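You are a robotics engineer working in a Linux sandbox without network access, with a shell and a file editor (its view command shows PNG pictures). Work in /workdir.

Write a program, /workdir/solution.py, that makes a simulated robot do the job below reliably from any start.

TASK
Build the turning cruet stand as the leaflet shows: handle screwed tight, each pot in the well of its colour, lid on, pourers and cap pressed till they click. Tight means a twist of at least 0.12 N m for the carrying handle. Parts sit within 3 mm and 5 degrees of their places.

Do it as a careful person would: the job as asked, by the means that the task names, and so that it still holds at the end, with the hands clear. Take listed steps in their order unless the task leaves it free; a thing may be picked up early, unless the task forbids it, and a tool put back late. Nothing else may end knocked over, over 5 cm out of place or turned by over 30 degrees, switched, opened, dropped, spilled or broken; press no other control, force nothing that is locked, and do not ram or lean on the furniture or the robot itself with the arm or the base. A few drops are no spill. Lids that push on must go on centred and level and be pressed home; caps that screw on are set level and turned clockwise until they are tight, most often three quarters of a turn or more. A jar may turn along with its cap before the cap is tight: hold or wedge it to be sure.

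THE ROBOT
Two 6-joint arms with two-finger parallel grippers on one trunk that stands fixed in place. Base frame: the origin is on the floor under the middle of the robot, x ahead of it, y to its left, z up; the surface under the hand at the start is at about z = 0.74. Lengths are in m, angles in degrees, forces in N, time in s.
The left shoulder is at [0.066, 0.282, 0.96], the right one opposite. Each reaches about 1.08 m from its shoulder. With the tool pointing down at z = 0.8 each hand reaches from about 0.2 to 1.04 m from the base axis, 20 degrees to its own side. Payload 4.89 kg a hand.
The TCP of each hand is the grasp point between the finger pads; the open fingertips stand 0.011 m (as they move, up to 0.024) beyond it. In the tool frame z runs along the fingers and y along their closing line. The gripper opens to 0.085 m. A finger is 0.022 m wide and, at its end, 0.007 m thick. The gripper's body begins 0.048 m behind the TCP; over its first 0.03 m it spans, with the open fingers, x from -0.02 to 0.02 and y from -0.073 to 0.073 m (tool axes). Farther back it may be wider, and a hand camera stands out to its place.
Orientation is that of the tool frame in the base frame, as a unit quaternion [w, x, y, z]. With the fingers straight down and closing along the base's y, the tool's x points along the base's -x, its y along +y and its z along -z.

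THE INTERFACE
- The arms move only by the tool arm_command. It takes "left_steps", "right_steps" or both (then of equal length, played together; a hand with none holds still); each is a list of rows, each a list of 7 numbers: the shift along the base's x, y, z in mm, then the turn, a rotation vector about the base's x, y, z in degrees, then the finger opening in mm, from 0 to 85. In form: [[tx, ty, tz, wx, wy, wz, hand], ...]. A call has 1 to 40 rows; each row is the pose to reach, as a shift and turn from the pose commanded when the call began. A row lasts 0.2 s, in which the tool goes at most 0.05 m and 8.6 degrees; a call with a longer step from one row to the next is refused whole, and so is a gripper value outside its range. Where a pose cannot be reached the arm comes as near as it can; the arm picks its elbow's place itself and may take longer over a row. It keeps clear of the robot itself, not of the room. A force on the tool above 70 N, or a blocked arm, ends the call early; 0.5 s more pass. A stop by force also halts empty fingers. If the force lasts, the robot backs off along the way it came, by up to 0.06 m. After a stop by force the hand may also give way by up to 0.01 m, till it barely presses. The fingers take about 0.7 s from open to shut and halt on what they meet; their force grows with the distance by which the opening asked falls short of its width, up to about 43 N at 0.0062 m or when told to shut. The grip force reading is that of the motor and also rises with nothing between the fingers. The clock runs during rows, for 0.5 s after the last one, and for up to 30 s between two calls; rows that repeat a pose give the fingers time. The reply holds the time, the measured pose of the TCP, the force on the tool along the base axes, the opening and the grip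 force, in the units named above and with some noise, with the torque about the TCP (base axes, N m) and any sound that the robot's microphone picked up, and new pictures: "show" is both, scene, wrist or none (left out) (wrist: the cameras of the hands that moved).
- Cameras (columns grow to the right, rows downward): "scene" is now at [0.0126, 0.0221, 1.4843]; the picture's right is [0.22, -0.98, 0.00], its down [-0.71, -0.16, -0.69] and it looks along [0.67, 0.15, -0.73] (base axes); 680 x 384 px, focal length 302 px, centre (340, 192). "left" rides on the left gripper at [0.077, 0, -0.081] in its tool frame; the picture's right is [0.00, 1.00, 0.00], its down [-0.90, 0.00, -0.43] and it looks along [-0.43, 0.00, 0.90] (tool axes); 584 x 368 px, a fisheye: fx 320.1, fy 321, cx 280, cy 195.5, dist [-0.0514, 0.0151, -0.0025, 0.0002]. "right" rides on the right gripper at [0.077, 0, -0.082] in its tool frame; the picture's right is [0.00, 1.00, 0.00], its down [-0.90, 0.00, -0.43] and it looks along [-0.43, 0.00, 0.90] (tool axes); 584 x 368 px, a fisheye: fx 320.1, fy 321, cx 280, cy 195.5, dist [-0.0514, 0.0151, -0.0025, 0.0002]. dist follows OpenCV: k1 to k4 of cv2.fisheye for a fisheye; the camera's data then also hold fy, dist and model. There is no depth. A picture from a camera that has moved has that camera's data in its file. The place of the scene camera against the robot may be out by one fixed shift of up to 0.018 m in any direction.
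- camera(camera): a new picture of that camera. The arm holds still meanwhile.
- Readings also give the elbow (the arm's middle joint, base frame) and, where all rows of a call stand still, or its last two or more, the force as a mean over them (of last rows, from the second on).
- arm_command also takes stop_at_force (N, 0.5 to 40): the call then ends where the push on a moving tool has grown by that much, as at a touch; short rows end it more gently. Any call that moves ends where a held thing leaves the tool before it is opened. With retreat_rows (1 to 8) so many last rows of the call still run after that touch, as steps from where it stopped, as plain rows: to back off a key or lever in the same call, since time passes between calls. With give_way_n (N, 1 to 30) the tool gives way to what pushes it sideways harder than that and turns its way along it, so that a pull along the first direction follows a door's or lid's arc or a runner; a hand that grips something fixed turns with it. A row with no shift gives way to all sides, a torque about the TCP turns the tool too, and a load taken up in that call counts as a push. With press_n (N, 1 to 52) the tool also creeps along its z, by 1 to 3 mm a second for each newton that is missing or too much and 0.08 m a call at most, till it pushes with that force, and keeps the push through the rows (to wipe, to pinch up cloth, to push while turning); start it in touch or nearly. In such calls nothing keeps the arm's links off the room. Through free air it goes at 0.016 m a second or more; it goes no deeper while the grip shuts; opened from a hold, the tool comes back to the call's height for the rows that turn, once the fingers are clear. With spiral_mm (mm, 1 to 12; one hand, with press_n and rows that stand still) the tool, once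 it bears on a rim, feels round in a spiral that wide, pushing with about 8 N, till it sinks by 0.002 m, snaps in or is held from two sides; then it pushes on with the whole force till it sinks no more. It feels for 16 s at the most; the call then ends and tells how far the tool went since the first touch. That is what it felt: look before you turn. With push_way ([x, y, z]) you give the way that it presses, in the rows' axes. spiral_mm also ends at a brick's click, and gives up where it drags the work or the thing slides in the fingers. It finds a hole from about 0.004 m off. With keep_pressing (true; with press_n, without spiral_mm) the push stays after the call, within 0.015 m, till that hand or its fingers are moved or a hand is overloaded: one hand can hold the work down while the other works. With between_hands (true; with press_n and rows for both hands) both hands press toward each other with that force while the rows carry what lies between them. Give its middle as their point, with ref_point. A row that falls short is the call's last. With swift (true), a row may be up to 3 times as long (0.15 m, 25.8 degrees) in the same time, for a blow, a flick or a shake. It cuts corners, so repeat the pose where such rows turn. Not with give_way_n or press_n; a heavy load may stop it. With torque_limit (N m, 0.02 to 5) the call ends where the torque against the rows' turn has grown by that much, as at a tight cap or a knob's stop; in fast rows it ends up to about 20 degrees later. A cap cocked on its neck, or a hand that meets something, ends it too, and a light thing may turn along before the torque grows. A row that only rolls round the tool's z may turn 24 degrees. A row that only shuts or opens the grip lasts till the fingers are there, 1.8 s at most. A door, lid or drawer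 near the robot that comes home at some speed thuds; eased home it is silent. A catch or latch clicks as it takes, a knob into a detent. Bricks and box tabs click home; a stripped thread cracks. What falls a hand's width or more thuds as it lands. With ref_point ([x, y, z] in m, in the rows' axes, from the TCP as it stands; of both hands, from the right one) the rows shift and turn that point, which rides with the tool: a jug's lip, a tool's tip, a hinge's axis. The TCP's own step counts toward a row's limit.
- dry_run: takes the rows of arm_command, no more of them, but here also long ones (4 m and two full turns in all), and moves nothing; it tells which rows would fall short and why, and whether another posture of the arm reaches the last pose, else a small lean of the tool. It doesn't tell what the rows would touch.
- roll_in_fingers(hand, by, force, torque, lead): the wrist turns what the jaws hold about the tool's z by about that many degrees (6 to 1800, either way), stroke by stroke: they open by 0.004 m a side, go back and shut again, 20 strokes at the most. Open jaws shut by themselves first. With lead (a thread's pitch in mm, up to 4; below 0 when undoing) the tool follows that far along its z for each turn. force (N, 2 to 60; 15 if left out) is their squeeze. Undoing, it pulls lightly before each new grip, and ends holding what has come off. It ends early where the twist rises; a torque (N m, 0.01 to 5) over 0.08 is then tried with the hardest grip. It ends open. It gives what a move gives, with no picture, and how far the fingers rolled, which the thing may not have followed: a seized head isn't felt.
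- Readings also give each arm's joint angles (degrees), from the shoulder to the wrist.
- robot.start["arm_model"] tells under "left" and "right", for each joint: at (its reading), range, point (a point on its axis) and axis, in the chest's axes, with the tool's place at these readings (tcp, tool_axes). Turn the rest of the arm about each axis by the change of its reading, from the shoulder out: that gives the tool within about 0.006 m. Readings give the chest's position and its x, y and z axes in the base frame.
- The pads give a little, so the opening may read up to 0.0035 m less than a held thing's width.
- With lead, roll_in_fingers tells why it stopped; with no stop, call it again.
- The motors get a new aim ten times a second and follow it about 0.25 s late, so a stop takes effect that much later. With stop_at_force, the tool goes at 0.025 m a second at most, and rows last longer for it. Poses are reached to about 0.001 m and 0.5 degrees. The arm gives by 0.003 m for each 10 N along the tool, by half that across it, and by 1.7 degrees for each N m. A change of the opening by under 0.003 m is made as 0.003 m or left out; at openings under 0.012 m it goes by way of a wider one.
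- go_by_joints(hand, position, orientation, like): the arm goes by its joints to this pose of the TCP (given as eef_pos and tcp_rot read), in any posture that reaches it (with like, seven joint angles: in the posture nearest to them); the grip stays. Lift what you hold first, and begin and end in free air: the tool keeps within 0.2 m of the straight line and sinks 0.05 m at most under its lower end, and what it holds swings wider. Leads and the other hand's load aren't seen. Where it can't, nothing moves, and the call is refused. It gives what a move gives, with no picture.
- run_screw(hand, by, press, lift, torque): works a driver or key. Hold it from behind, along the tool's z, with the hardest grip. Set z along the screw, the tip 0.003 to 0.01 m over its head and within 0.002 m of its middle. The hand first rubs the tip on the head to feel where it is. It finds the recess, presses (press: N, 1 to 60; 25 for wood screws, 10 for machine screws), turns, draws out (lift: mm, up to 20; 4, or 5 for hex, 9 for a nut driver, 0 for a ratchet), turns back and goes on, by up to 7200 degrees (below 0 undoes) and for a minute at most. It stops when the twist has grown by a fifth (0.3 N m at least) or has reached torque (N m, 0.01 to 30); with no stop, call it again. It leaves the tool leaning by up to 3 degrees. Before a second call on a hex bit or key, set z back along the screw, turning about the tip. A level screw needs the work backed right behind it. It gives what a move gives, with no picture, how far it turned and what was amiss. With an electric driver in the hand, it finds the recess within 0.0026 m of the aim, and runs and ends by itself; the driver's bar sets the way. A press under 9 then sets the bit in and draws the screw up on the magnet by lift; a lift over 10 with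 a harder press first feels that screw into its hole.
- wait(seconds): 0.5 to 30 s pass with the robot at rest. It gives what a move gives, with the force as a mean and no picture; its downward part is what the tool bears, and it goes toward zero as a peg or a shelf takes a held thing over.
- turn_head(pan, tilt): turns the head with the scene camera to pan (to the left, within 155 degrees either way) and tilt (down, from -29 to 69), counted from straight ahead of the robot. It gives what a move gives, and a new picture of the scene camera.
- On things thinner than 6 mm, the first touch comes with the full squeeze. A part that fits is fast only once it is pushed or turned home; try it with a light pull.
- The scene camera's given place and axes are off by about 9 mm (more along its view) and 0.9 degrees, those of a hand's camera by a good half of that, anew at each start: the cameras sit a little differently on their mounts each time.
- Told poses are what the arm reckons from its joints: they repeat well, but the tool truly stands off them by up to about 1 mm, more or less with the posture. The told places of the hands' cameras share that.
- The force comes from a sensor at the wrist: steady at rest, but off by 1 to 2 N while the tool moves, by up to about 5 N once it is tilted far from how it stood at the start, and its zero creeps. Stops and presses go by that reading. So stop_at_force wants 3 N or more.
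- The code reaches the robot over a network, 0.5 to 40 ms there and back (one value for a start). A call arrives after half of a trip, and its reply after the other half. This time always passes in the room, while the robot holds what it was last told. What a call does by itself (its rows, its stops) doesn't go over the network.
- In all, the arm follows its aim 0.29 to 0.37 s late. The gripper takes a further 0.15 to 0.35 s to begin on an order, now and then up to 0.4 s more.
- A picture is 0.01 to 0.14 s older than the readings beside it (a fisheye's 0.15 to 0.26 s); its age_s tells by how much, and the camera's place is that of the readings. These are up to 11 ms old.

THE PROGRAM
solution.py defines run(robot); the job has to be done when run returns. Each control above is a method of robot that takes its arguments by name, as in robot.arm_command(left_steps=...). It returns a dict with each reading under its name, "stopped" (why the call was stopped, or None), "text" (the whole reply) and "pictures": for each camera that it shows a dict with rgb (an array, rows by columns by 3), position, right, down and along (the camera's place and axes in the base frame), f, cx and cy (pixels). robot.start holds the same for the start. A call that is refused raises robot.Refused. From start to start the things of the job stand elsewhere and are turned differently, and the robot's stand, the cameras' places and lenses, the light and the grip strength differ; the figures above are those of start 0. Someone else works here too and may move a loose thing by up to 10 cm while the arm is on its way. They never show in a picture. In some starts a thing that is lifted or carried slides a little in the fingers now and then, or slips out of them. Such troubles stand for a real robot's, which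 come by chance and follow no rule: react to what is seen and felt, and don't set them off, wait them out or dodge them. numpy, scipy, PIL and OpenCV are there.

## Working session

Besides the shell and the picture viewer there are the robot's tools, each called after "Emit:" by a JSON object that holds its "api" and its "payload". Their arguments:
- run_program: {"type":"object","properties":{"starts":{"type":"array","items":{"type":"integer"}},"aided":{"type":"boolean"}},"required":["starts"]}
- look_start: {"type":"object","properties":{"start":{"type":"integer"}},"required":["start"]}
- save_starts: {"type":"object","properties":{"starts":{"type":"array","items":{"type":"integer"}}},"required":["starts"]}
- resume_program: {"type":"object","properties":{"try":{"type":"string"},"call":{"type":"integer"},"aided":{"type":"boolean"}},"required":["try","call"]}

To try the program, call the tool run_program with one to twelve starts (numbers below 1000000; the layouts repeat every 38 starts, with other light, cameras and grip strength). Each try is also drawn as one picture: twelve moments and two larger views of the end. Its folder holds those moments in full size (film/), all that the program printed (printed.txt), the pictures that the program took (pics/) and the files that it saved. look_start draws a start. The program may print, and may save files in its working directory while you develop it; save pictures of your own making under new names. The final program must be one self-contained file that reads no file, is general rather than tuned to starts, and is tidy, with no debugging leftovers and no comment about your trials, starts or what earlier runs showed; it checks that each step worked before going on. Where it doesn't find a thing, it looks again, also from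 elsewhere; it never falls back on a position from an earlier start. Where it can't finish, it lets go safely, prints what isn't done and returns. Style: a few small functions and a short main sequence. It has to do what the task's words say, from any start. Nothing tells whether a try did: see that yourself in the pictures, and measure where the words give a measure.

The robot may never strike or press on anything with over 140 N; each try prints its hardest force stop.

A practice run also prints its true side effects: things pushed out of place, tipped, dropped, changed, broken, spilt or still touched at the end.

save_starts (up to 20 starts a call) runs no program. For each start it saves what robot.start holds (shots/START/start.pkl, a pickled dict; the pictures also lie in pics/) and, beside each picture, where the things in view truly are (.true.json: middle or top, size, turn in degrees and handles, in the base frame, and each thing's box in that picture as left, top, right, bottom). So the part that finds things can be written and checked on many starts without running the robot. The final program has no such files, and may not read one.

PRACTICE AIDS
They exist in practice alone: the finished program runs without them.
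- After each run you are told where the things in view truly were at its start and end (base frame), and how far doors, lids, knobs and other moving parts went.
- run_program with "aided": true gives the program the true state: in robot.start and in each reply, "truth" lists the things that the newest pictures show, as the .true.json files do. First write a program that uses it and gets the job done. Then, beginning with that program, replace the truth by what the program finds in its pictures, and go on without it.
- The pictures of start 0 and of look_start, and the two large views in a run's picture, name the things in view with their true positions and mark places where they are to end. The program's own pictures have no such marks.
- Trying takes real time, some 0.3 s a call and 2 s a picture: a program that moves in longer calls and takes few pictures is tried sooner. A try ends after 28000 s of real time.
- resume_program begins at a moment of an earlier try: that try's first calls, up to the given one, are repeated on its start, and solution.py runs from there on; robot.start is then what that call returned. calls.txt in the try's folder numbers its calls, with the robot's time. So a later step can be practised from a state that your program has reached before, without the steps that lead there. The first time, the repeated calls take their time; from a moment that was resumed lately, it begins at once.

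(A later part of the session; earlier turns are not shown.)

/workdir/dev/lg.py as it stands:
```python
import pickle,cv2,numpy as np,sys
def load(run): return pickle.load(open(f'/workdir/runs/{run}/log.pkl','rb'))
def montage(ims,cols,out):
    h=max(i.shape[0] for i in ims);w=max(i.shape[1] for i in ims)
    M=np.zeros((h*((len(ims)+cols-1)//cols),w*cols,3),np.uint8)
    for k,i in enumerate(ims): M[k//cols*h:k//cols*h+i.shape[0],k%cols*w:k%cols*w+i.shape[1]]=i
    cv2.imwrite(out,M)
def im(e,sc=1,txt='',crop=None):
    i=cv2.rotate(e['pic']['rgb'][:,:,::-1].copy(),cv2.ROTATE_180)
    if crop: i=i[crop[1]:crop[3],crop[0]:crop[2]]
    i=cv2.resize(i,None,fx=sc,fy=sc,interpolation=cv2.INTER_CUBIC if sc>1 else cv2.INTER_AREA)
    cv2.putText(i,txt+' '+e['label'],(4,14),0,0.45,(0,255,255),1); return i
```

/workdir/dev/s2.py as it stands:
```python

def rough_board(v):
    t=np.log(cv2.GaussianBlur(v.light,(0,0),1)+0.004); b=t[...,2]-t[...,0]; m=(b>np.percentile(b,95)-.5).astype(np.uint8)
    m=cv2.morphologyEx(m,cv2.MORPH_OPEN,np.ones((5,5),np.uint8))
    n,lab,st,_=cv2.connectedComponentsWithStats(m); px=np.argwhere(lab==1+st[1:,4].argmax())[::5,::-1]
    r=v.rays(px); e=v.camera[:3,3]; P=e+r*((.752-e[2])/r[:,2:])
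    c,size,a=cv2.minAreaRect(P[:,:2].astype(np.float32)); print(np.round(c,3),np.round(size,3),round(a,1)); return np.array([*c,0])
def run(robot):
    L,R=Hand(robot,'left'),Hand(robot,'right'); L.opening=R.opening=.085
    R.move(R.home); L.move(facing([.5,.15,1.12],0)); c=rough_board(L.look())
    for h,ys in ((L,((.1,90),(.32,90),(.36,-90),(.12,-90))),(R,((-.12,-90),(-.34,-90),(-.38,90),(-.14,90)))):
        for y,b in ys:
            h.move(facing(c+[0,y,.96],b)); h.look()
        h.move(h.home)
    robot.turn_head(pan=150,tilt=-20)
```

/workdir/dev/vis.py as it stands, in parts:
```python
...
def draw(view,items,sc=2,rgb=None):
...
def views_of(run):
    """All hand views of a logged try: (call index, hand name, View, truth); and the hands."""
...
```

Emit:
{"api": "run_program", "payload": {"starts": [39,40,41,44,46,47,48,50,51,53,54,55], "aided": true}}

```text
start 39: the program ran to its end; ended at 46 s after 22 calls; force stops 0; side effects: none; picture: runs/013_start39/film.png
truly, at the start (base frame, m): iron foot middle [0.621, 0.235, 0.793], turned -61.0 degrees; bearing ring middle [0.565, 0.051, 0.757], turned 66.0 degrees; bamboo turntable middle [0.727, 0.569, 0.772], turned -94.0 degrees; soy sauce cruet middle [0.773, 0.07, 0.791], turned 175.0 degrees; vinegar cruet middle [0.925, -0.03, 0.762], turned -86.0 degrees; chilli pot middle [0.606, -0.089, 0.773], turned -131.0 degrees; chilli pot lid middle [0.728, 0.001, 0.767], turned -180.0 degrees; toothpick holder middle [0.903, 0.073, 0.756], turned -91.0 degrees; carrying handle middle [0.594, 0.486, 0.765], turned -69.0 degrees; steel pourer middle [0.731, -0.064, 0.764], turned -148.0 degrees; steel pourer middle [0.683, -0.104, 0.764], turned 13.0 degrees; toothpick cap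 middle [0.83, 0.167, 0.761], turned -81.0 degrees; yellow t-shirt middle [0.666, -0.262, 0.752], its own corners (two of the hem, then the upper outer ends) [[0.541, -0.191, 0.742], [0.554, -0.188, 0.752], [0.642, -0.272, 0.756], [0.647, -0.288, 0.745]], the middle of its top edge [0.568, -0.333, 0.749], 25% lying open; blue board middle [0.685, 0.234, 0.753], turned -90.0 degrees; cruet stand leaflet middle [0.969, 0.538, 0.873], turned -90.0 degrees
truly, at the end (base frame, m): iron foot middle [0.621, 0.235, 0.793], turned -61.0 degrees; bearing ring middle [0.565, 0.051, 0.757], turned 66.0 degrees; bamboo turntable middle [0.727, 0.569, 0.772], turned -94.0 degrees; soy sauce cruet middle [0.773, 0.07, 0.791], turned 175.0 degrees; vinegar cruet middle [0.925, -0.03, 0.762], turned -86.0 degrees; chilli pot middle [0.606, -0.089, 0.773], turned -131.0 degrees; chilli pot lid middle [0.728, 0.001, 0.767], turned -180.0 degrees; toothpick holder middle [0.903, 0.073, 0.756], turned -91.0 degrees; carrying handle middle [0.594, 0.486, 0.765], turned -69.0 degrees; steel pourer middle [0.731, -0.064, 0.764], turned -148.0 degrees; steel pourer middle [0.683, -0.104, 0.764], turned 13.0 degrees; toothpick cap middle [0.83, 0.167, 0.761], turned -81.0 degrees
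[0.682 0.227] [0.745 0.343] 89.7
calls 22 cpu 0

start 40: the program ran to its end; ended at 44 s after 22 calls; force stops 0; side effects: none; picture: runs/013_start40/film.png
truly, at the start (base frame, m): iron foot middle [0.774, 0.12, 0.793], turned -90.0 degrees; bearing ring middle [0.565, -0.026, 0.754], turned -112.0 degrees; bamboo turntable middle [0.786, 0.443, 0.772], turned 118.0 degrees; soy sauce cruet middle [0.768, -0.137, 0.791], turned -30.0 degrees; vinegar cruet middle [0.689, -0.223, 0.791], turned 22.0 degrees; chilli pot middle [0.661, -0.136, 0.773], turned 29.0 degrees; chilli pot lid middle [0.927, -0.019, 0.761], turned 146.0 degrees; toothpick holder middle [0.894, 0.156, 0.781], turned 12.0 degrees; carrying handle middle [0.61, 0.252, 0.765], turned 139.0 degrees; steel pourer middle [0.886, -0.172, 0.765], turned -65.0 degrees; steel pourer middle [0.889, 0.075, 0.765], turned 134.0 degrees; toothpick cap middle [0.653, 0.166, 0.761], turned 73.0 degrees; yellow t-shirt middle [0.716, -0.361, 0.752], its own corners (two of the hem, then the upper outer ends) [[0.591, -0.29, 0.742], [0.604, -0.287, 0.752], [0.692, -0.372, 0.756], [0.697, -0.388, 0.745]], the middle of its top edge [0.618, -0.433, 0.749], 25% lying open; blue board middle [0.744, 0.12, 0.753], turned -90.0 degrees
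truly, at the end (base frame, m): iron foot middle [0.774, 0.12, 0.793], turned -90.0 degrees; bearing ring middle [0.565, -0.026, 0.754], turned -112.0 degrees; bamboo turntable middle [0.786, 0.443, 0.772], turned 118.0 degrees; soy sauce cruet middle [0.768, -0.137, 0.791], turned -30.0 degrees; vinegar cruet middle [0.689, -0.223, 0.791], turned 22.0 degrees; chilli pot middle [0.661, -0.136, 0.773], turned 29.0 degrees; chilli pot lid middle [0.927, -0.019, 0.761], turned 146.0 degrees; toothpick holder middle [0.894, 0.156, 0.781], turned 12.0 degrees; carrying handle middle [0.61, 0.252, 0.765], turned 139.0 degrees; steel pourer middle [0.886, -0.172, 0.765], turned -65.0 degrees; steel pourer middle [0.889, 0.075, 0.765], turned 134.0 degrees; toothpick cap middle [0.653, 0.166, 0.761], turned 73.0 degrees
[0.738 0.12 ] [0.727 0.334] 89.9
calls 22 cpu 0

start 41: the program ran to its end; ended at 46 s after 22 calls; force stops 0; side effects: none; picture: runs/013_start41/film.png
truly, at the start (base frame, m): iron foot middle [0.726, 0.284, 0.793], turned -2.0 degrees; bearing ring middle [0.572, 0.299, 0.757], turned -91.0 degrees; bamboo turntable middle [0.747, 0.576, 0.772], turned -174.0 degrees; soy sauce cruet middle [0.685, -0.063, 0.791], turned 18.0 degrees; vinegar cruet middle [0.91, -0.059, 0.762], turned -92.0 degrees; chilli pot middle [0.803, 0.132, 0.773], turned 176.0 degrees; chilli pot lid middle [0.572, 0.22, 0.767], turned -150.0 degrees; toothpick holder middle [0.712, 0.121, 0.781], turned -25.0 degrees; carrying handle middle [0.579, 0.46, 0.765], turned -166.0 degrees; steel pourer middle [0.667, 0.038, 0.764], turned 5.0 degrees; steel pourer middle [0.862, -0.13, 0.752], turned 56.0 degrees; toothpick cap middle [0.905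, 0.212, 0.749], turned 142.0 degrees; yellow t-shirt middle [0.666, -0.262, 0.752], its own corners (two of the hem, then the upper outer ends) [[0.541, -0.191, 0.742], [0.554, -0.188, 0.752], [0.642, -0.272, 0.756], [0.647, -0.288, 0.745]], the middle of its top edge [0.568, -0.333, 0.749], 25% lying open; blue board middle [0.675, 0.236, 0.753], turned -91.0 degrees
truly, at the end (base frame, m): iron foot middle [0.726, 0.284, 0.793], turned -2.0 degrees; bearing ring middle [0.572, 0.299, 0.757], turned -91.0 degrees; bamboo turntable middle [0.747, 0.576, 0.772], turned -174.0 degrees; soy sauce cruet middle [0.685, -0.063, 0.791], turned 18.0 degrees; vinegar cruet middle [0.91, -0.059, 0.762], turned -92.0 degrees; chilli pot middle [0.803, 0.132, 0.773], turned 176.0 degrees; chilli pot lid middle [0.572, 0.22, 0.767], turned -150.0 degrees; toothpick holder middle [0.712, 0.121, 0.781], turned -25.0 degrees; carrying handle middle [0.579, 0.46, 0.765], turned -166.0 degrees; steel pourer middle [0.667, 0.038, 0.764], turned 5.0 degrees; steel pourer middle [0.862, -0.13, 0.752], turned 56.0 degrees; toothpick cap middle [0.905, 0.212, 0.749], turned 142.0 degrees
[0.669 0.229] [0.732 0.338] 88.2
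calls 22 cpu 0

start 44: the program ran to its end; ended at 44 s after 22 calls; force stops 0; side effects: none; picture: runs/013_start44/film.png
truly, at the start (base frame, m): iron foot middle [0.775, 0.038, 0.793], turned -90.0 degrees; bearing ring middle [0.913, -0.076, 0.757], turned -98.0 degrees; bamboo turntable middle [0.71, 0.339, 0.772], turned -157.0 degrees; soy sauce cruet middle [0.588, -0.125, 0.791], turned 0.0 degrees; vinegar cruet middle [0.902, 0.004, 0.791], turned -111.0 degrees; chilli pot middle [0.904, -0.282, 0.773], turned -11.0 degrees; chilli pot lid middle [0.735, -0.199, 0.767], turned -141.0 degrees; toothpick holder middle [0.647, -0.182, 0.781], turned 12.0 degrees; carrying handle middle [0.655, 0.178, 0.794], turned -90.0 degrees; steel pourer middle [0.664, -0.002, 0.764], turned 170.0 degrees; steel pourer middle [0.913, -0.14, 0.764], turned -124.0 degrees; toothpick cap middle [0.827, -0.199, 0.761], turned 120.0 degrees; yellow t-shirt middle [0.716, -0.462, 0.752], its own corners (two of the hem, then the upper outer ends) [[0.591, -0.391, 0.742], [0.604, -0.388, 0.752], [0.692, -0.472, 0.756], [0.697, -0.488, 0.745]], the middle of its top edge [0.618, -0.533, 0.749], 25% lying open; cruet stand leaflet middle [1.019, 0.338, 0.873], turned -90.0 degrees; blue board middle [0.745, 0.038, 0.753], turned -90.0 degrees
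truly, at the end (base frame, m): iron foot middle [0.775, 0.038, 0.793], turned -90.0 degrees; bearing ring middle [0.913, -0.076, 0.757], turned -98.0 degrees; bamboo turntable middle [0.71, 0.339, 0.772], turned -157.0 degrees; soy sauce cruet middle [0.588, -0.125, 0.791], turned 0.0 degrees; vinegar cruet middle [0.902, 0.004, 0.791], turned -111.0 degrees; chilli pot middle [0.904, -0.282, 0.773], turned -11.0 degrees; chilli pot lid middle [0.735, -0.199, 0.767], turned -141.0 degrees; toothpick holder middle [0.647, -0.182, 0.781], turned 12.0 degrees; carrying handle middle [0.655, 0.178, 0.794], turned -90.0 degrees; steel pourer middle [0.664, -0.002, 0.764], turned 170.0 degrees; steel pourer middle [0.913, -0.14, 0.764], turned -124.0 degrees; toothpick cap middle [0.827, -0.199, 0.761], turned 120.0 degrees
[0.735 0.043] [0.74  0.339] 89.9
calls 22 cpu 0

start 46: the program ran to its end; ended at 43 s after 22 calls; force stops 0; side effects: none; picture: runs/013_start46/film.png
truly, at the start (base frame, m): iron foot middle [0.65, 0.089, 0.793], turned -89.0 degrees; bearing ring middle [0.53, 0.084, 0.757], turned 5.0 degrees; bamboo turntable middle [0.646, 0.399, 0.772], turned -166.0 degrees; soy sauce cruet middle [0.742, -0.274, 0.791], turned 92.0 degrees; vinegar cruet middle [0.778, 0.01, 0.791], turned 165.0 degrees; chilli pot middle [0.81, -0.141, 0.768], turned -15.0 degrees; chilli pot lid middle [0.718, -0.167, 0.767], turned 38.0 degrees; toothpick holder middle [0.842, 0.163, 0.756], turned 95.0 degrees; carrying handle middle [0.45, 0.253, 0.761], turned 177.0 degrees; steel pourer middle [0.496, -0.079, 0.764], turned 27.0 degrees; steel pourer middle [0.631, -0.162, 0.764], turned -44.0 degrees; toothpick cap middle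 [0.466, 0.185, 0.761], turned 33.0 degrees; blue board middle [0.62, 0.089, 0.753], turned -89.0 degrees; yellow t-shirt middle [0.616, -0.412, 0.752], its own corners (two of the hem, then the upper outer ends) [[0.491, -0.341, 0.742], [0.504, -0.338, 0.752], [0.592, -0.422, 0.756], [0.597, -0.438, 0.745]], the middle of its top edge [0.518, -0.483, 0.749], 25% lying open; cruet stand leaflet middle [0.919, 0.388, 0.873], turned -90.0 degrees
truly, at the end (base frame, m): iron foot middle [0.65, 0.089, 0.793], turned -89.0 degrees; bearing ring middle [0.53, 0.084, 0.757], turned 5.0 degrees; bamboo turntable middle [0.646, 0.399, 0.772], turned -166.0 degrees; soy sauce cruet middle [0.742, -0.274, 0.791], turned 92.0 degrees; vinegar cruet middle [0.778, 0.01, 0.791], turned 165.0 degrees; chilli pot middle [0.81, -0.141, 0.768], turned -15.0 degrees; chilli pot lid middle [0.718, -0.167, 0.767], turned 38.0 degrees; toothpick holder middle [0.842, 0.163, 0.756], turned 95.0 degrees; carrying handle middle [0.45, 0.253, 0.761], turned 177.0 degrees; steel pourer middle [0.496, -0.079, 0.764], turned 27.0 degrees; steel pourer middle [0.631, -0.162, 0.764], turned -44.0 degrees; toothpick cap middle [0.466, 0.185, 0.761], turned 33.0 degrees; yellow t-shirt middle [0.616, -0.412, 0.752], its own corners (two of the hem, then the upper outer ends) [[0.491, -0.341, 0.742], [0.504, -0.338, 0.752], [0.592, -0.422, 0.756], [0.597, -0.438, 0.745]], the middle of its top edge [0.518, -0.483, 0.749], 25% lying open
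[0.614 0.092] [0.339 0.737] 0.6
calls 22 cpu 0

start 47: the program ran to its end; ended at 42 s after 22 calls; force stops 0; side effects: none; picture: runs/013_start47/film.png
truly, at the start (base frame, m): iron foot middle [0.74, 0.138, 0.793], turned 138.0 degrees; bearing ring middle [0.577, 0.127, 0.757], turned -128.0 degrees; bamboo turntable middle [0.691, 0.405, 0.772], turned 102.0 degrees; soy sauce cruet middle [0.604, -0.087, 0.791], turned -95.0 degrees; vinegar cruet middle [0.576, 0.03, 0.791], turned -65.0 degrees; chilli pot middle [0.695, -0.077, 0.773], turned -166.0 degrees; chilli pot lid middle [0.682, -0.222, 0.767], turned -4.0 degrees; toothpick holder middle [0.839, -0.325, 0.756], turned -4.0 degrees; carrying handle middle [0.566, 0.225, 0.765], turned 174.0 degrees; steel pourer middle [0.74, -0.226, 0.764], turned 180.0 degrees; steel pourer middle [0.627, -0.158, 0.765], turned 111.0 degrees; toothpick cap middle [0.874, -0.054, 0.757], turned -10.0 degrees; yellow t-shirt middle [0.666, -0.411, 0.752], its own corners (two of the hem, then the upper outer ends) [[0.541, -0.34, 0.742], [0.554, -0.337, 0.752], [0.642, -0.422, 0.756], [0.647, -0.438, 0.745]], the middle of its top edge [0.569, -0.483, 0.749], 25% lying open; blue board middle [0.695, 0.088, 0.753], turned -90.0 degrees
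truly, at the end (base frame, m): iron foot middle [0.74, 0.138, 0.793], turned 138.0 degrees; bearing ring middle [0.577, 0.127, 0.757], turned -128.0 degrees; bamboo turntable middle [0.691, 0.405, 0.772], turned 102.0 degrees; soy sauce cruet middle [0.604, -0.087, 0.791], turned -95.0 degrees; vinegar cruet middle [0.576, 0.03, 0.791], turned -65.0 degrees; chilli pot middle [0.695, -0.077, 0.773], turned -166.0 degrees; chilli pot lid middle [0.682, -0.222, 0.767], turned -4.0 degrees; toothpick holder middle [0.839, -0.325, 0.756], turned -4.0 degrees; carrying handle middle [0.566, 0.225, 0.765], turned 174.0 degrees; steel pourer middle [0.627, -0.158, 0.765], turned 111.0 degrees; yellow t-shirt middle [0.666, -0.411, 0.752], its own corners (two of the hem, then the upper outer ends) [[0.541, -0.34, 0.742], [0.554, -0.337, 0.752], [0.642, -0.422, 0.756], [0.647, -0.438, 0.745]], the middle of its top edge [0.569, -0.483, 0.749], 25% lying open
[0.687 0.09 ] [0.718 0.331] 89.6
calls 22 cpu 0

start 48: the program ran to its end; ended at 42 s after 22 calls; force stops 0; side effects: none; picture: runs/013_start48/film.png
truly, at the start (base frame, m): iron foot middle [0.725, 0.088, 0.793], turned -90.0 degrees; bearing ring middle [0.518, -0.091, 0.754], turned -130.0 degrees; bamboo turntable middle [0.758, 0.328, 0.772], turned 101.0 degrees; soy sauce cruet middle [0.945, -0.276, 0.762], turned 70.0 degrees; vinegar cruet middle [0.771, -0.115, 0.791], turned 2.0 degrees; chilli pot middle [0.687, -0.054, 0.773], turned 70.0 degrees; chilli pot lid middle [0.745, -0.27, 0.767], turned -74.0 degrees; toothpick holder middle [0.535, 0.194, 0.781], turned 92.0 degrees; carrying handle middle [0.601, 0.332, 0.765], turned -174.0 degrees; steel pourer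 middle [0.846, -0.164, 0.765], turned -178.0 degrees; steel pourer middle [0.749, -0.052, 0.765], turned 130.0 degrees; toothpick cap middle [0.915, -0.118, 0.749], turned -85.0 degrees; yellow t-shirt middle [0.666, -0.412, 0.752], its own corners (two of the hem, then the upper outer ends) [[0.541, -0.341, 0.742], [0.554, -0.338, 0.752], [0.642, -0.422, 0.756], [0.647, -0.438, 0.745]], the middle of its top edge [0.568, -0.483, 0.749], 25% lying open; blue board middle [0.695, 0.088, 0.753], turned -90.0 degrees
truly, at the end (base frame, m): iron foot middle [0.725, 0.088, 0.793], turned -90.0 degrees; bearing ring middle [0.518, -0.091, 0.754], turned -130.0 degrees; bamboo turntable middle [0.758, 0.328, 0.772], turned 101.0 degrees; soy sauce cruet middle [0.945, -0.276, 0.762], turned 70.0 degrees; vinegar cruet middle [0.771, -0.115, 0.791], turned 2.0 degrees; chilli pot middle [0.687, -0.054, 0.773], turned 70.0 degrees; chilli pot lid middle [0.745, -0.27, 0.767], turned -74.0 degrees; toothpick holder middle [0.535, 0.194, 0.781], turned 92.0 degrees; carrying handle middle [0.601, 0.332, 0.765], turned -174.0 degrees; steel pourer middle [0.846, -0.164, 0.765], turned -178.0 degrees; steel pourer middle [0.749, -0.052, 0.765], turned 130.0 degrees; yellow t-shirt middle [0.666, -0.412, 0.752], its own corners (two of the hem, then the upper outer ends) [[0.541, -0.341, 0.742], [0.554, -0.338, 0.752], [0.642, -0.422, 0.756], [0.647, -0.438, 0.745]], the middle of its top edge [0.568, -0.483, 0.749], 25% lying open
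[0.699 0.083] [0.339 0.734] 0.2
calls 22 cpu 0

start 50: the program ran to its end; ended at 44 s after 22 calls; force stops 0; side effects: none; picture: runs/013_start50/film.png
truly, at the start (base frame, m): iron foot middle [0.746, 0.09, 0.793], turned -30.0 degrees; bearing ring middle [0.535, 0.184, 0.757], turned 72.0 degrees; bamboo turntable middle [0.712, 0.331, 0.772], turned -25.0 degrees; soy sauce cruet middle [0.934, -0.075, 0.762], turned -89.0 degrees; vinegar cruet middle [0.932, -0.153, 0.762], turned 90.0 degrees; chilli pot middle [0.846, -0.304, 0.767], turned 11.0 degrees; chilli pot lid middle [0.665, -0.261, 0.767], turned -166.0 degrees; toothpick holder middle [0.574, -0.016, 0.781], turned 121.0 degrees; carrying handle middle [0.547, 0.3, 0.765], turned 30.0 degrees; steel pourer middle [0.789, -0.132, 0.764], turned -65.0 degrees; steel pourer middle [0.642, -0.087, 0.764], turned 61.0 degrees; toothpick cap middle [0.593, 0.062, 0.761], turned -70.0 degrees; blue board middle [0.695, 0.088, 0.753], turned -90.0 degrees; yellow t-shirt middle [0.666, -0.412, 0.752], its own corners (two of the hem, then the upper outer ends) [[0.541, -0.341, 0.742], [0.554, -0.338, 0.752], [0.642, -0.422, 0.756], [0.647, -0.438, 0.745]], the middle of its top edge [0.568, -0.483, 0.749], 25% lying open; cruet stand leaflet middle [0.969, 0.388, 0.873], turned -90.0 degrees
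truly, at the end (base frame, m): iron foot middle [0.746, 0.09, 0.793], turned -30.0 degrees; bearing ring middle [0.535, 0.184, 0.757], turned 72.0 degrees; bamboo turntable middle [0.712, 0.331, 0.772], turned -25.0 degrees; vinegar cruet middle [0.932, -0.153, 0.762], turned 90.0 degrees; chilli pot middle [0.846, -0.304, 0.767], turned 11.0 degrees; chilli pot lid middle [0.665, -0.261, 0.767], turned -166.0 degrees; toothpick holder middle [0.574, -0.016, 0.781], turned 121.0 degrees; carrying handle middle [0.547, 0.3, 0.765], turned 30.0 degrees; steel pourer middle [0.789, -0.132, 0.764], turned -65.0 degrees; steel pourer middle [0.642, -0.087, 0.764], turned 61.0 degrees; toothpick cap middle [0.593, 0.062, 0.761], turned -70.0 degrees; yellow t-shirt middle [0.666, -0.412, 0.752], its own corners (two of the hem, then the upper outer ends) [[0.541, -0.341, 0.742], [0.554, -0.338, 0.752], [0.642, -0.422, 0.756], [0.647, -0.438, 0.745]], the middle of its top edge [0.568, -0.483, 0.749], 25% lying open
[0.686 0.091] [0.338 0.734] 0.3
calls 22 cpu 0

start 51: the program ran to its end; ended at 44 s after 22 calls; force stops 0; side effects: none; picture: runs/013_start51/film.png
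truly, at the start (base frame, m): iron foot middle [0.783, 0.022, 0.793], turned 12.0 degrees; bearing ring middle [0.576, 0.08, 0.757], turned 131.0 degrees; bamboo turntable middle [0.736, 0.27, 0.772], turned 76.0 degrees; soy sauce cruet middle [0.66, -0.307, 0.791], turned -85.0 degrees; vinegar cruet middle [0.455, -0.113, 0.762], turned 88.0 degrees; chilli pot middle [0.836, -0.122, 0.773], turned -152.0 degrees; chilli pot lid middle [0.725, -0.345, 0.761], turned 2.0 degrees; toothpick holder middle [0.631, -0.245, 0.781], turned 74.0 degrees; carrying handle middle [0.577, 0.203, 0.765], turned 149.0 degrees; steel pourer middle [0.588, -0.065, 0.764], turned 33.0 degrees; steel pourer middle [0.674, -0.16, 0.765], turned 12.0 degrees; toothpick cap middle [0.726, -0.238, 0.761], turned 156.0 degrees; yellow t-shirt middle [0.666, -0.461, 0.752], its own corners (two of the hem, then the upper outer ends) [[0.541, -0.39, 0.742], [0.554, -0.387, 0.752], [0.642, -0.472, 0.756], [0.647, -0.488, 0.745]], the middle of its top edge [0.569, -0.533, 0.749], 25% lying open; blue board middle [0.695, 0.038, 0.753], turned -90.0 degrees; cruet stand leaflet middle [0.969, 0.338, 0.873], turned -90.0 degrees
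truly, at the end (base frame, m): iron foot middle [0.783, 0.022, 0.793], turned 12.0 degrees; bearing ring middle [0.576, 0.08, 0.757], turned 131.0 degrees; bamboo turntable middle [0.736, 0.27, 0.772], turned 76.0 degrees; soy sauce cruet middle [0.66, -0.307, 0.791], turned -85.0 degrees; vinegar cruet middle [0.455, -0.113, 0.762], turned 88.0 degrees; chilli pot middle [0.836, -0.122, 0.773], turned -152.0 degrees; chilli pot lid middle [0.725, -0.345, 0.761], turned 2.0 degrees; toothpick holder middle [0.631, -0.245, 0.781], turned 74.0 degrees; carrying handle middle [0.577, 0.203, 0.765], turned 149.0 degrees; steel pourer middle [0.588, -0.065, 0.764], turned 33.0 degrees; steel pourer middle [0.674, -0.16, 0.765], turned 12.0 degrees; toothpick cap middle [0.726, -0.238, 0.761], turned 156.0 degrees; yellow t-shirt middle [0.666, -0.461, 0.752], its own corners (two of the hem, then the upper outer ends) [[0.541, -0.39, 0.742], [0.554, -0.387, 0.752], [0.642, -0.472, 0.756], [0.647, -0.488, 0.745]], the middle of its top edge [0.569, -0.533, 0.749], 25% lying open
[0.691 0.045] [0.335 0.725] 0.1
calls 22 cpu 0

start 53: the program ran to its end; ended at 42 s after 22 calls; force stops 0; side effects: none; picture: runs/013_start53/film.png
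truly, at the start (base frame, m): iron foot middle [0.788, 0.022, 0.793], turned -90.0 degrees; bearing ring middle [0.584, -0.055, 0.757], turned 171.0 degrees; bamboo turntable middle [0.689, 0.261, 0.772], turned 59.0 degrees; soy sauce cruet middle [0.781, -0.163, 0.791], turned 38.0 degrees; vinegar cruet middle [0.6, -0.221, 0.791], turned -118.0 degrees; chilli pot middle [0.88, -0.32, 0.768], turned 36.0 degrees; chilli pot lid middle [0.648, -0.142, 0.767], turned -59.0 degrees; toothpick holder middle [0.747, -0.233, 0.781], turned 75.0 degrees; carrying handle middle [0.514, 0.21, 0.761], turned 168.0 degrees; steel pourer middle [0.449, -0.086, 0.753], turned -56.0 degrees; steel pourer middle [0.783, -0.409, 0.753], turned 93.0 degrees; toothpick cap middle [0.651, 0.036, 0.761], turned -165.0 degrees; yellow t-shirt middle [0.666, -0.461, 0.752], its own corners (two of the hem, then the upper outer ends) [[0.541, -0.39, 0.742], [0.554, -0.387, 0.752], [0.642, -0.472, 0.756], [0.647, -0.488, 0.745]], the middle of its top edge [0.569, -0.533, 0.749], 25% lying open; blue board middle [0.695, 0.038, 0.753], turned -90.0 degrees
truly, at the end (base frame, m): iron foot middle [0.788, 0.022, 0.793], turned -90.0 degrees; bearing ring middle [0.584, -0.055, 0.757], turned 171.0 degrees; bamboo turntable middle [0.689, 0.261, 0.772], turned 59.0 degrees; soy sauce cruet middle [0.781, -0.163, 0.791], turned 38.0 degrees; vinegar cruet middle [0.6, -0.221, 0.791], turned -118.0 degrees; chilli pot middle [0.88, -0.32, 0.768], turned 36.0 degrees; chilli pot lid middle [0.648, -0.142, 0.767], turned -59.0 degrees; toothpick holder middle [0.747, -0.233, 0.781], turned 75.0 degrees; carrying handle middle [0.514, 0.21, 0.761], turned 168.0 degrees; steel pourer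 middle [0.449, -0.086, 0.753], turned -56.0 degrees; steel pourer middle [0.783, -0.409, 0.753], turned 93.0 degrees; toothpick cap middle [0.651, 0.036, 0.761], turned -165.0 degrees; yellow t-shirt middle [0.666, -0.461, 0.752], its own corners (two of the hem, then the upper outer ends) [[0.541, -0.39, 0.742], [0.554, -0.387, 0.752], [0.642, -0.472, 0.756], [0.647, -0.488, 0.745]], the middle of its top edge [0.569, -0.533, 0.749], 25% lying open
[0.698 0.027] [0.348 0.751] 0.2
calls 22 cpu 0

start 54: the program ran to its end; ended at 44 s after 22 calls; force stops 0; side effects: none; picture: runs/013_start54/film.png
truly, at the start (base frame, m): iron foot middle [0.882, 0.068, 0.791], turned -73.0 degrees; bearing ring middle [0.64, 0.073, 0.757], turned -93.0 degrees; bamboo turntable middle [0.683, 0.411, 0.772], turned 119.0 degrees; soy sauce cruet middle [0.816, -0.263, 0.791], turned -25.0 degrees; vinegar cruet middle [0.722, -0.132, 0.791], turned 140.0 degrees; chilli pot middle [0.646, -0.253, 0.773], turned -77.0 degrees; chilli pot lid middle [0.547, -0.059, 0.767], turned -53.0 degrees; toothpick holder middle [0.624, -0.02, 0.781], turned 74.0 degrees; carrying handle middle [0.576, 0.251, 0.765], turned 1.0 degrees; steel pourer middle [0.73, -0.313, 0.751], turned -110.0 degrees; steel pourer middle [0.611, -0.079, 0.764], turned 50.0 degrees; toothpick cap middle [0.72, -0.026, 0.761], turned 15.0 degrees; yellow t-shirt middle [0.666, -0.411, 0.752], its own corners (two of the hem, then the upper outer ends) [[0.541, -0.34, 0.742], [0.554, -0.337, 0.752], [0.642, -0.422, 0.756], [0.647, -0.438, 0.745]], the middle of its top edge [0.569, -0.483, 0.749], 25% lying open; blue board middle [0.695, 0.088, 0.753], turned -90.0 degrees
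truly, at the end (base frame, m): iron foot middle [0.882, 0.068, 0.791], turned -73.0 degrees; bearing ring middle [0.64, 0.073, 0.757], turned -93.0 degrees; bamboo turntable middle [0.683, 0.411, 0.772], turned 119.0 degrees; soy sauce cruet middle [0.816, -0.263, 0.791], turned -25.0 degrees; vinegar cruet middle [0.722, -0.132, 0.791], turned 140.0 degrees; chilli pot middle [0.646, -0.253, 0.773], turned -77.0 degrees; chilli pot lid middle [0.547, -0.059, 0.767], turned -53.0 degrees; toothpick holder middle [0.624, -0.02, 0.781], turned 74.0 degrees; carrying handle middle [0.576, 0.251, 0.765], turned 1.0 degrees; steel pourer middle [0.73, -0.313, 0.751], turned -110.0 degrees; steel pourer middle [0.611, -0.079, 0.764], turned 50.0 degrees; toothpick cap middle [0.72, -0.026, 0.761], turned 15.0 degrees; yellow t-shirt middle [0.666, -0.411, 0.752], its own corners (two of the hem, then the upper outer ends) [[0.541, -0.34, 0.742], [0.554, -0.337, 0.752], [0.642, -0.422, 0.756], [0.647, -0.438, 0.745]], the middle of its top edge [0.569, -0.483, 0.749], 25% lying open
[0.692 0.084] [0.345 0.747] 0.2
calls 22 cpu 0

start 55: the program ran to its end; ended at 43 s after 22 calls; force stops 0; side effects: none; picture: runs/013_start55/film.png
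truly, at the start (base frame, m): iron foot middle [0.655, 0.069, 0.793], turned 167.0 degrees; bearing ring middle [0.477, 0.195, 0.757], turned 82.0 degrees; bamboo turntable middle [0.679, 0.319, 0.772], turned -2.0 degrees; soy sauce cruet middle [0.797, 0.052, 0.791], turned 90.0 degrees; vinegar cruet middle [0.615, -0.148, 0.791], turned -35.0 degrees; chilli pot middle [0.762, -0.279, 0.773], turned 47.0 degrees; chilli pot lid middle [0.764, -0.203, 0.767], turned 6.0 degrees; toothpick holder middle [0.642, -0.219, 0.781], turned 158.0 degrees; carrying handle middle [0.539, 0.282, 0.765], turned -163.0 degrees; steel pourer middle [0.537, 0.203, 0.764], turned -27.0 degrees; steel pourer middle [0.531, -0.048, 0.764], turned -57.0 degrees; toothpick cap middle [0.429, -0.098, 0.749], turned -96.0 degrees; blue board middle [0.645, 0.088, 0.753], turned -90.0 degrees; cruet stand leaflet middle [0.919, 0.388, 0.873], turned -90.0 degrees; yellow t-shirt middle [0.616, -0.412, 0.752], its own corners (two of the hem, then the upper outer ends) [[0.491, -0.341, 0.742], [0.504, -0.338, 0.752], [0.592, -0.422, 0.756], [0.597, -0.438, 0.745]], the middle of its top edge [0.518, -0.483, 0.749], 25% lying open
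truly, at the end (base frame, m): iron foot middle [0.655, 0.069, 0.793], turned 167.0 degrees; bearing ring middle [0.477, 0.195, 0.757], turned 82.0 degrees; bamboo turntable middle [0.679, 0.319, 0.772], turned -2.0 degrees; soy sauce cruet middle [0.797, 0.052, 0.791], turned 90.0 degrees; vinegar cruet middle [0.615, -0.148, 0.791], turned -35.0 degrees; chilli pot middle [0.762, -0.279, 0.773], turned 47.0 degrees; chilli pot lid middle [0.764, -0.203, 0.767], turned 6.0 degrees; toothpick holder middle [0.642, -0.219, 0.781], turned 158.0 degrees; carrying handle middle [0.539, 0.282, 0.765], turned -163.0 degrees; steel pourer middle [0.537, 0.203, 0.764], turned -27.0 degrees; steel pourer middle [0.531, -0.048, 0.764], turned -57.0 degrees; toothpick cap middle [0.429, -0.098, 0.749], turned -96.0 degrees; yellow t-shirt middle [0.616, -0.412, 0.752], its own corners (two of the hem, then the upper outer ends) [[0.491, -0.341, 0.742], [0.504, -0.338, 0.752], [0.592, -0.422, 0.756], [0.597, -0.438, 0.745]], the middle of its top edge [0.518, -0.483, 0.749], 25% lying open
[0.646 0.089] [0.742 0.342] 90.0
calls 22 cpu 0
```

```bash
cd /workdir && python - <<'EOF'
import sys; sys.path.insert(0,'/workdir/dev')
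from vis import *
V,H=views_of('013_start53')
montage([draw(v,[],1) for v in V],3,'/tmp/a.png')
EOF
```

```text
(no output)
```

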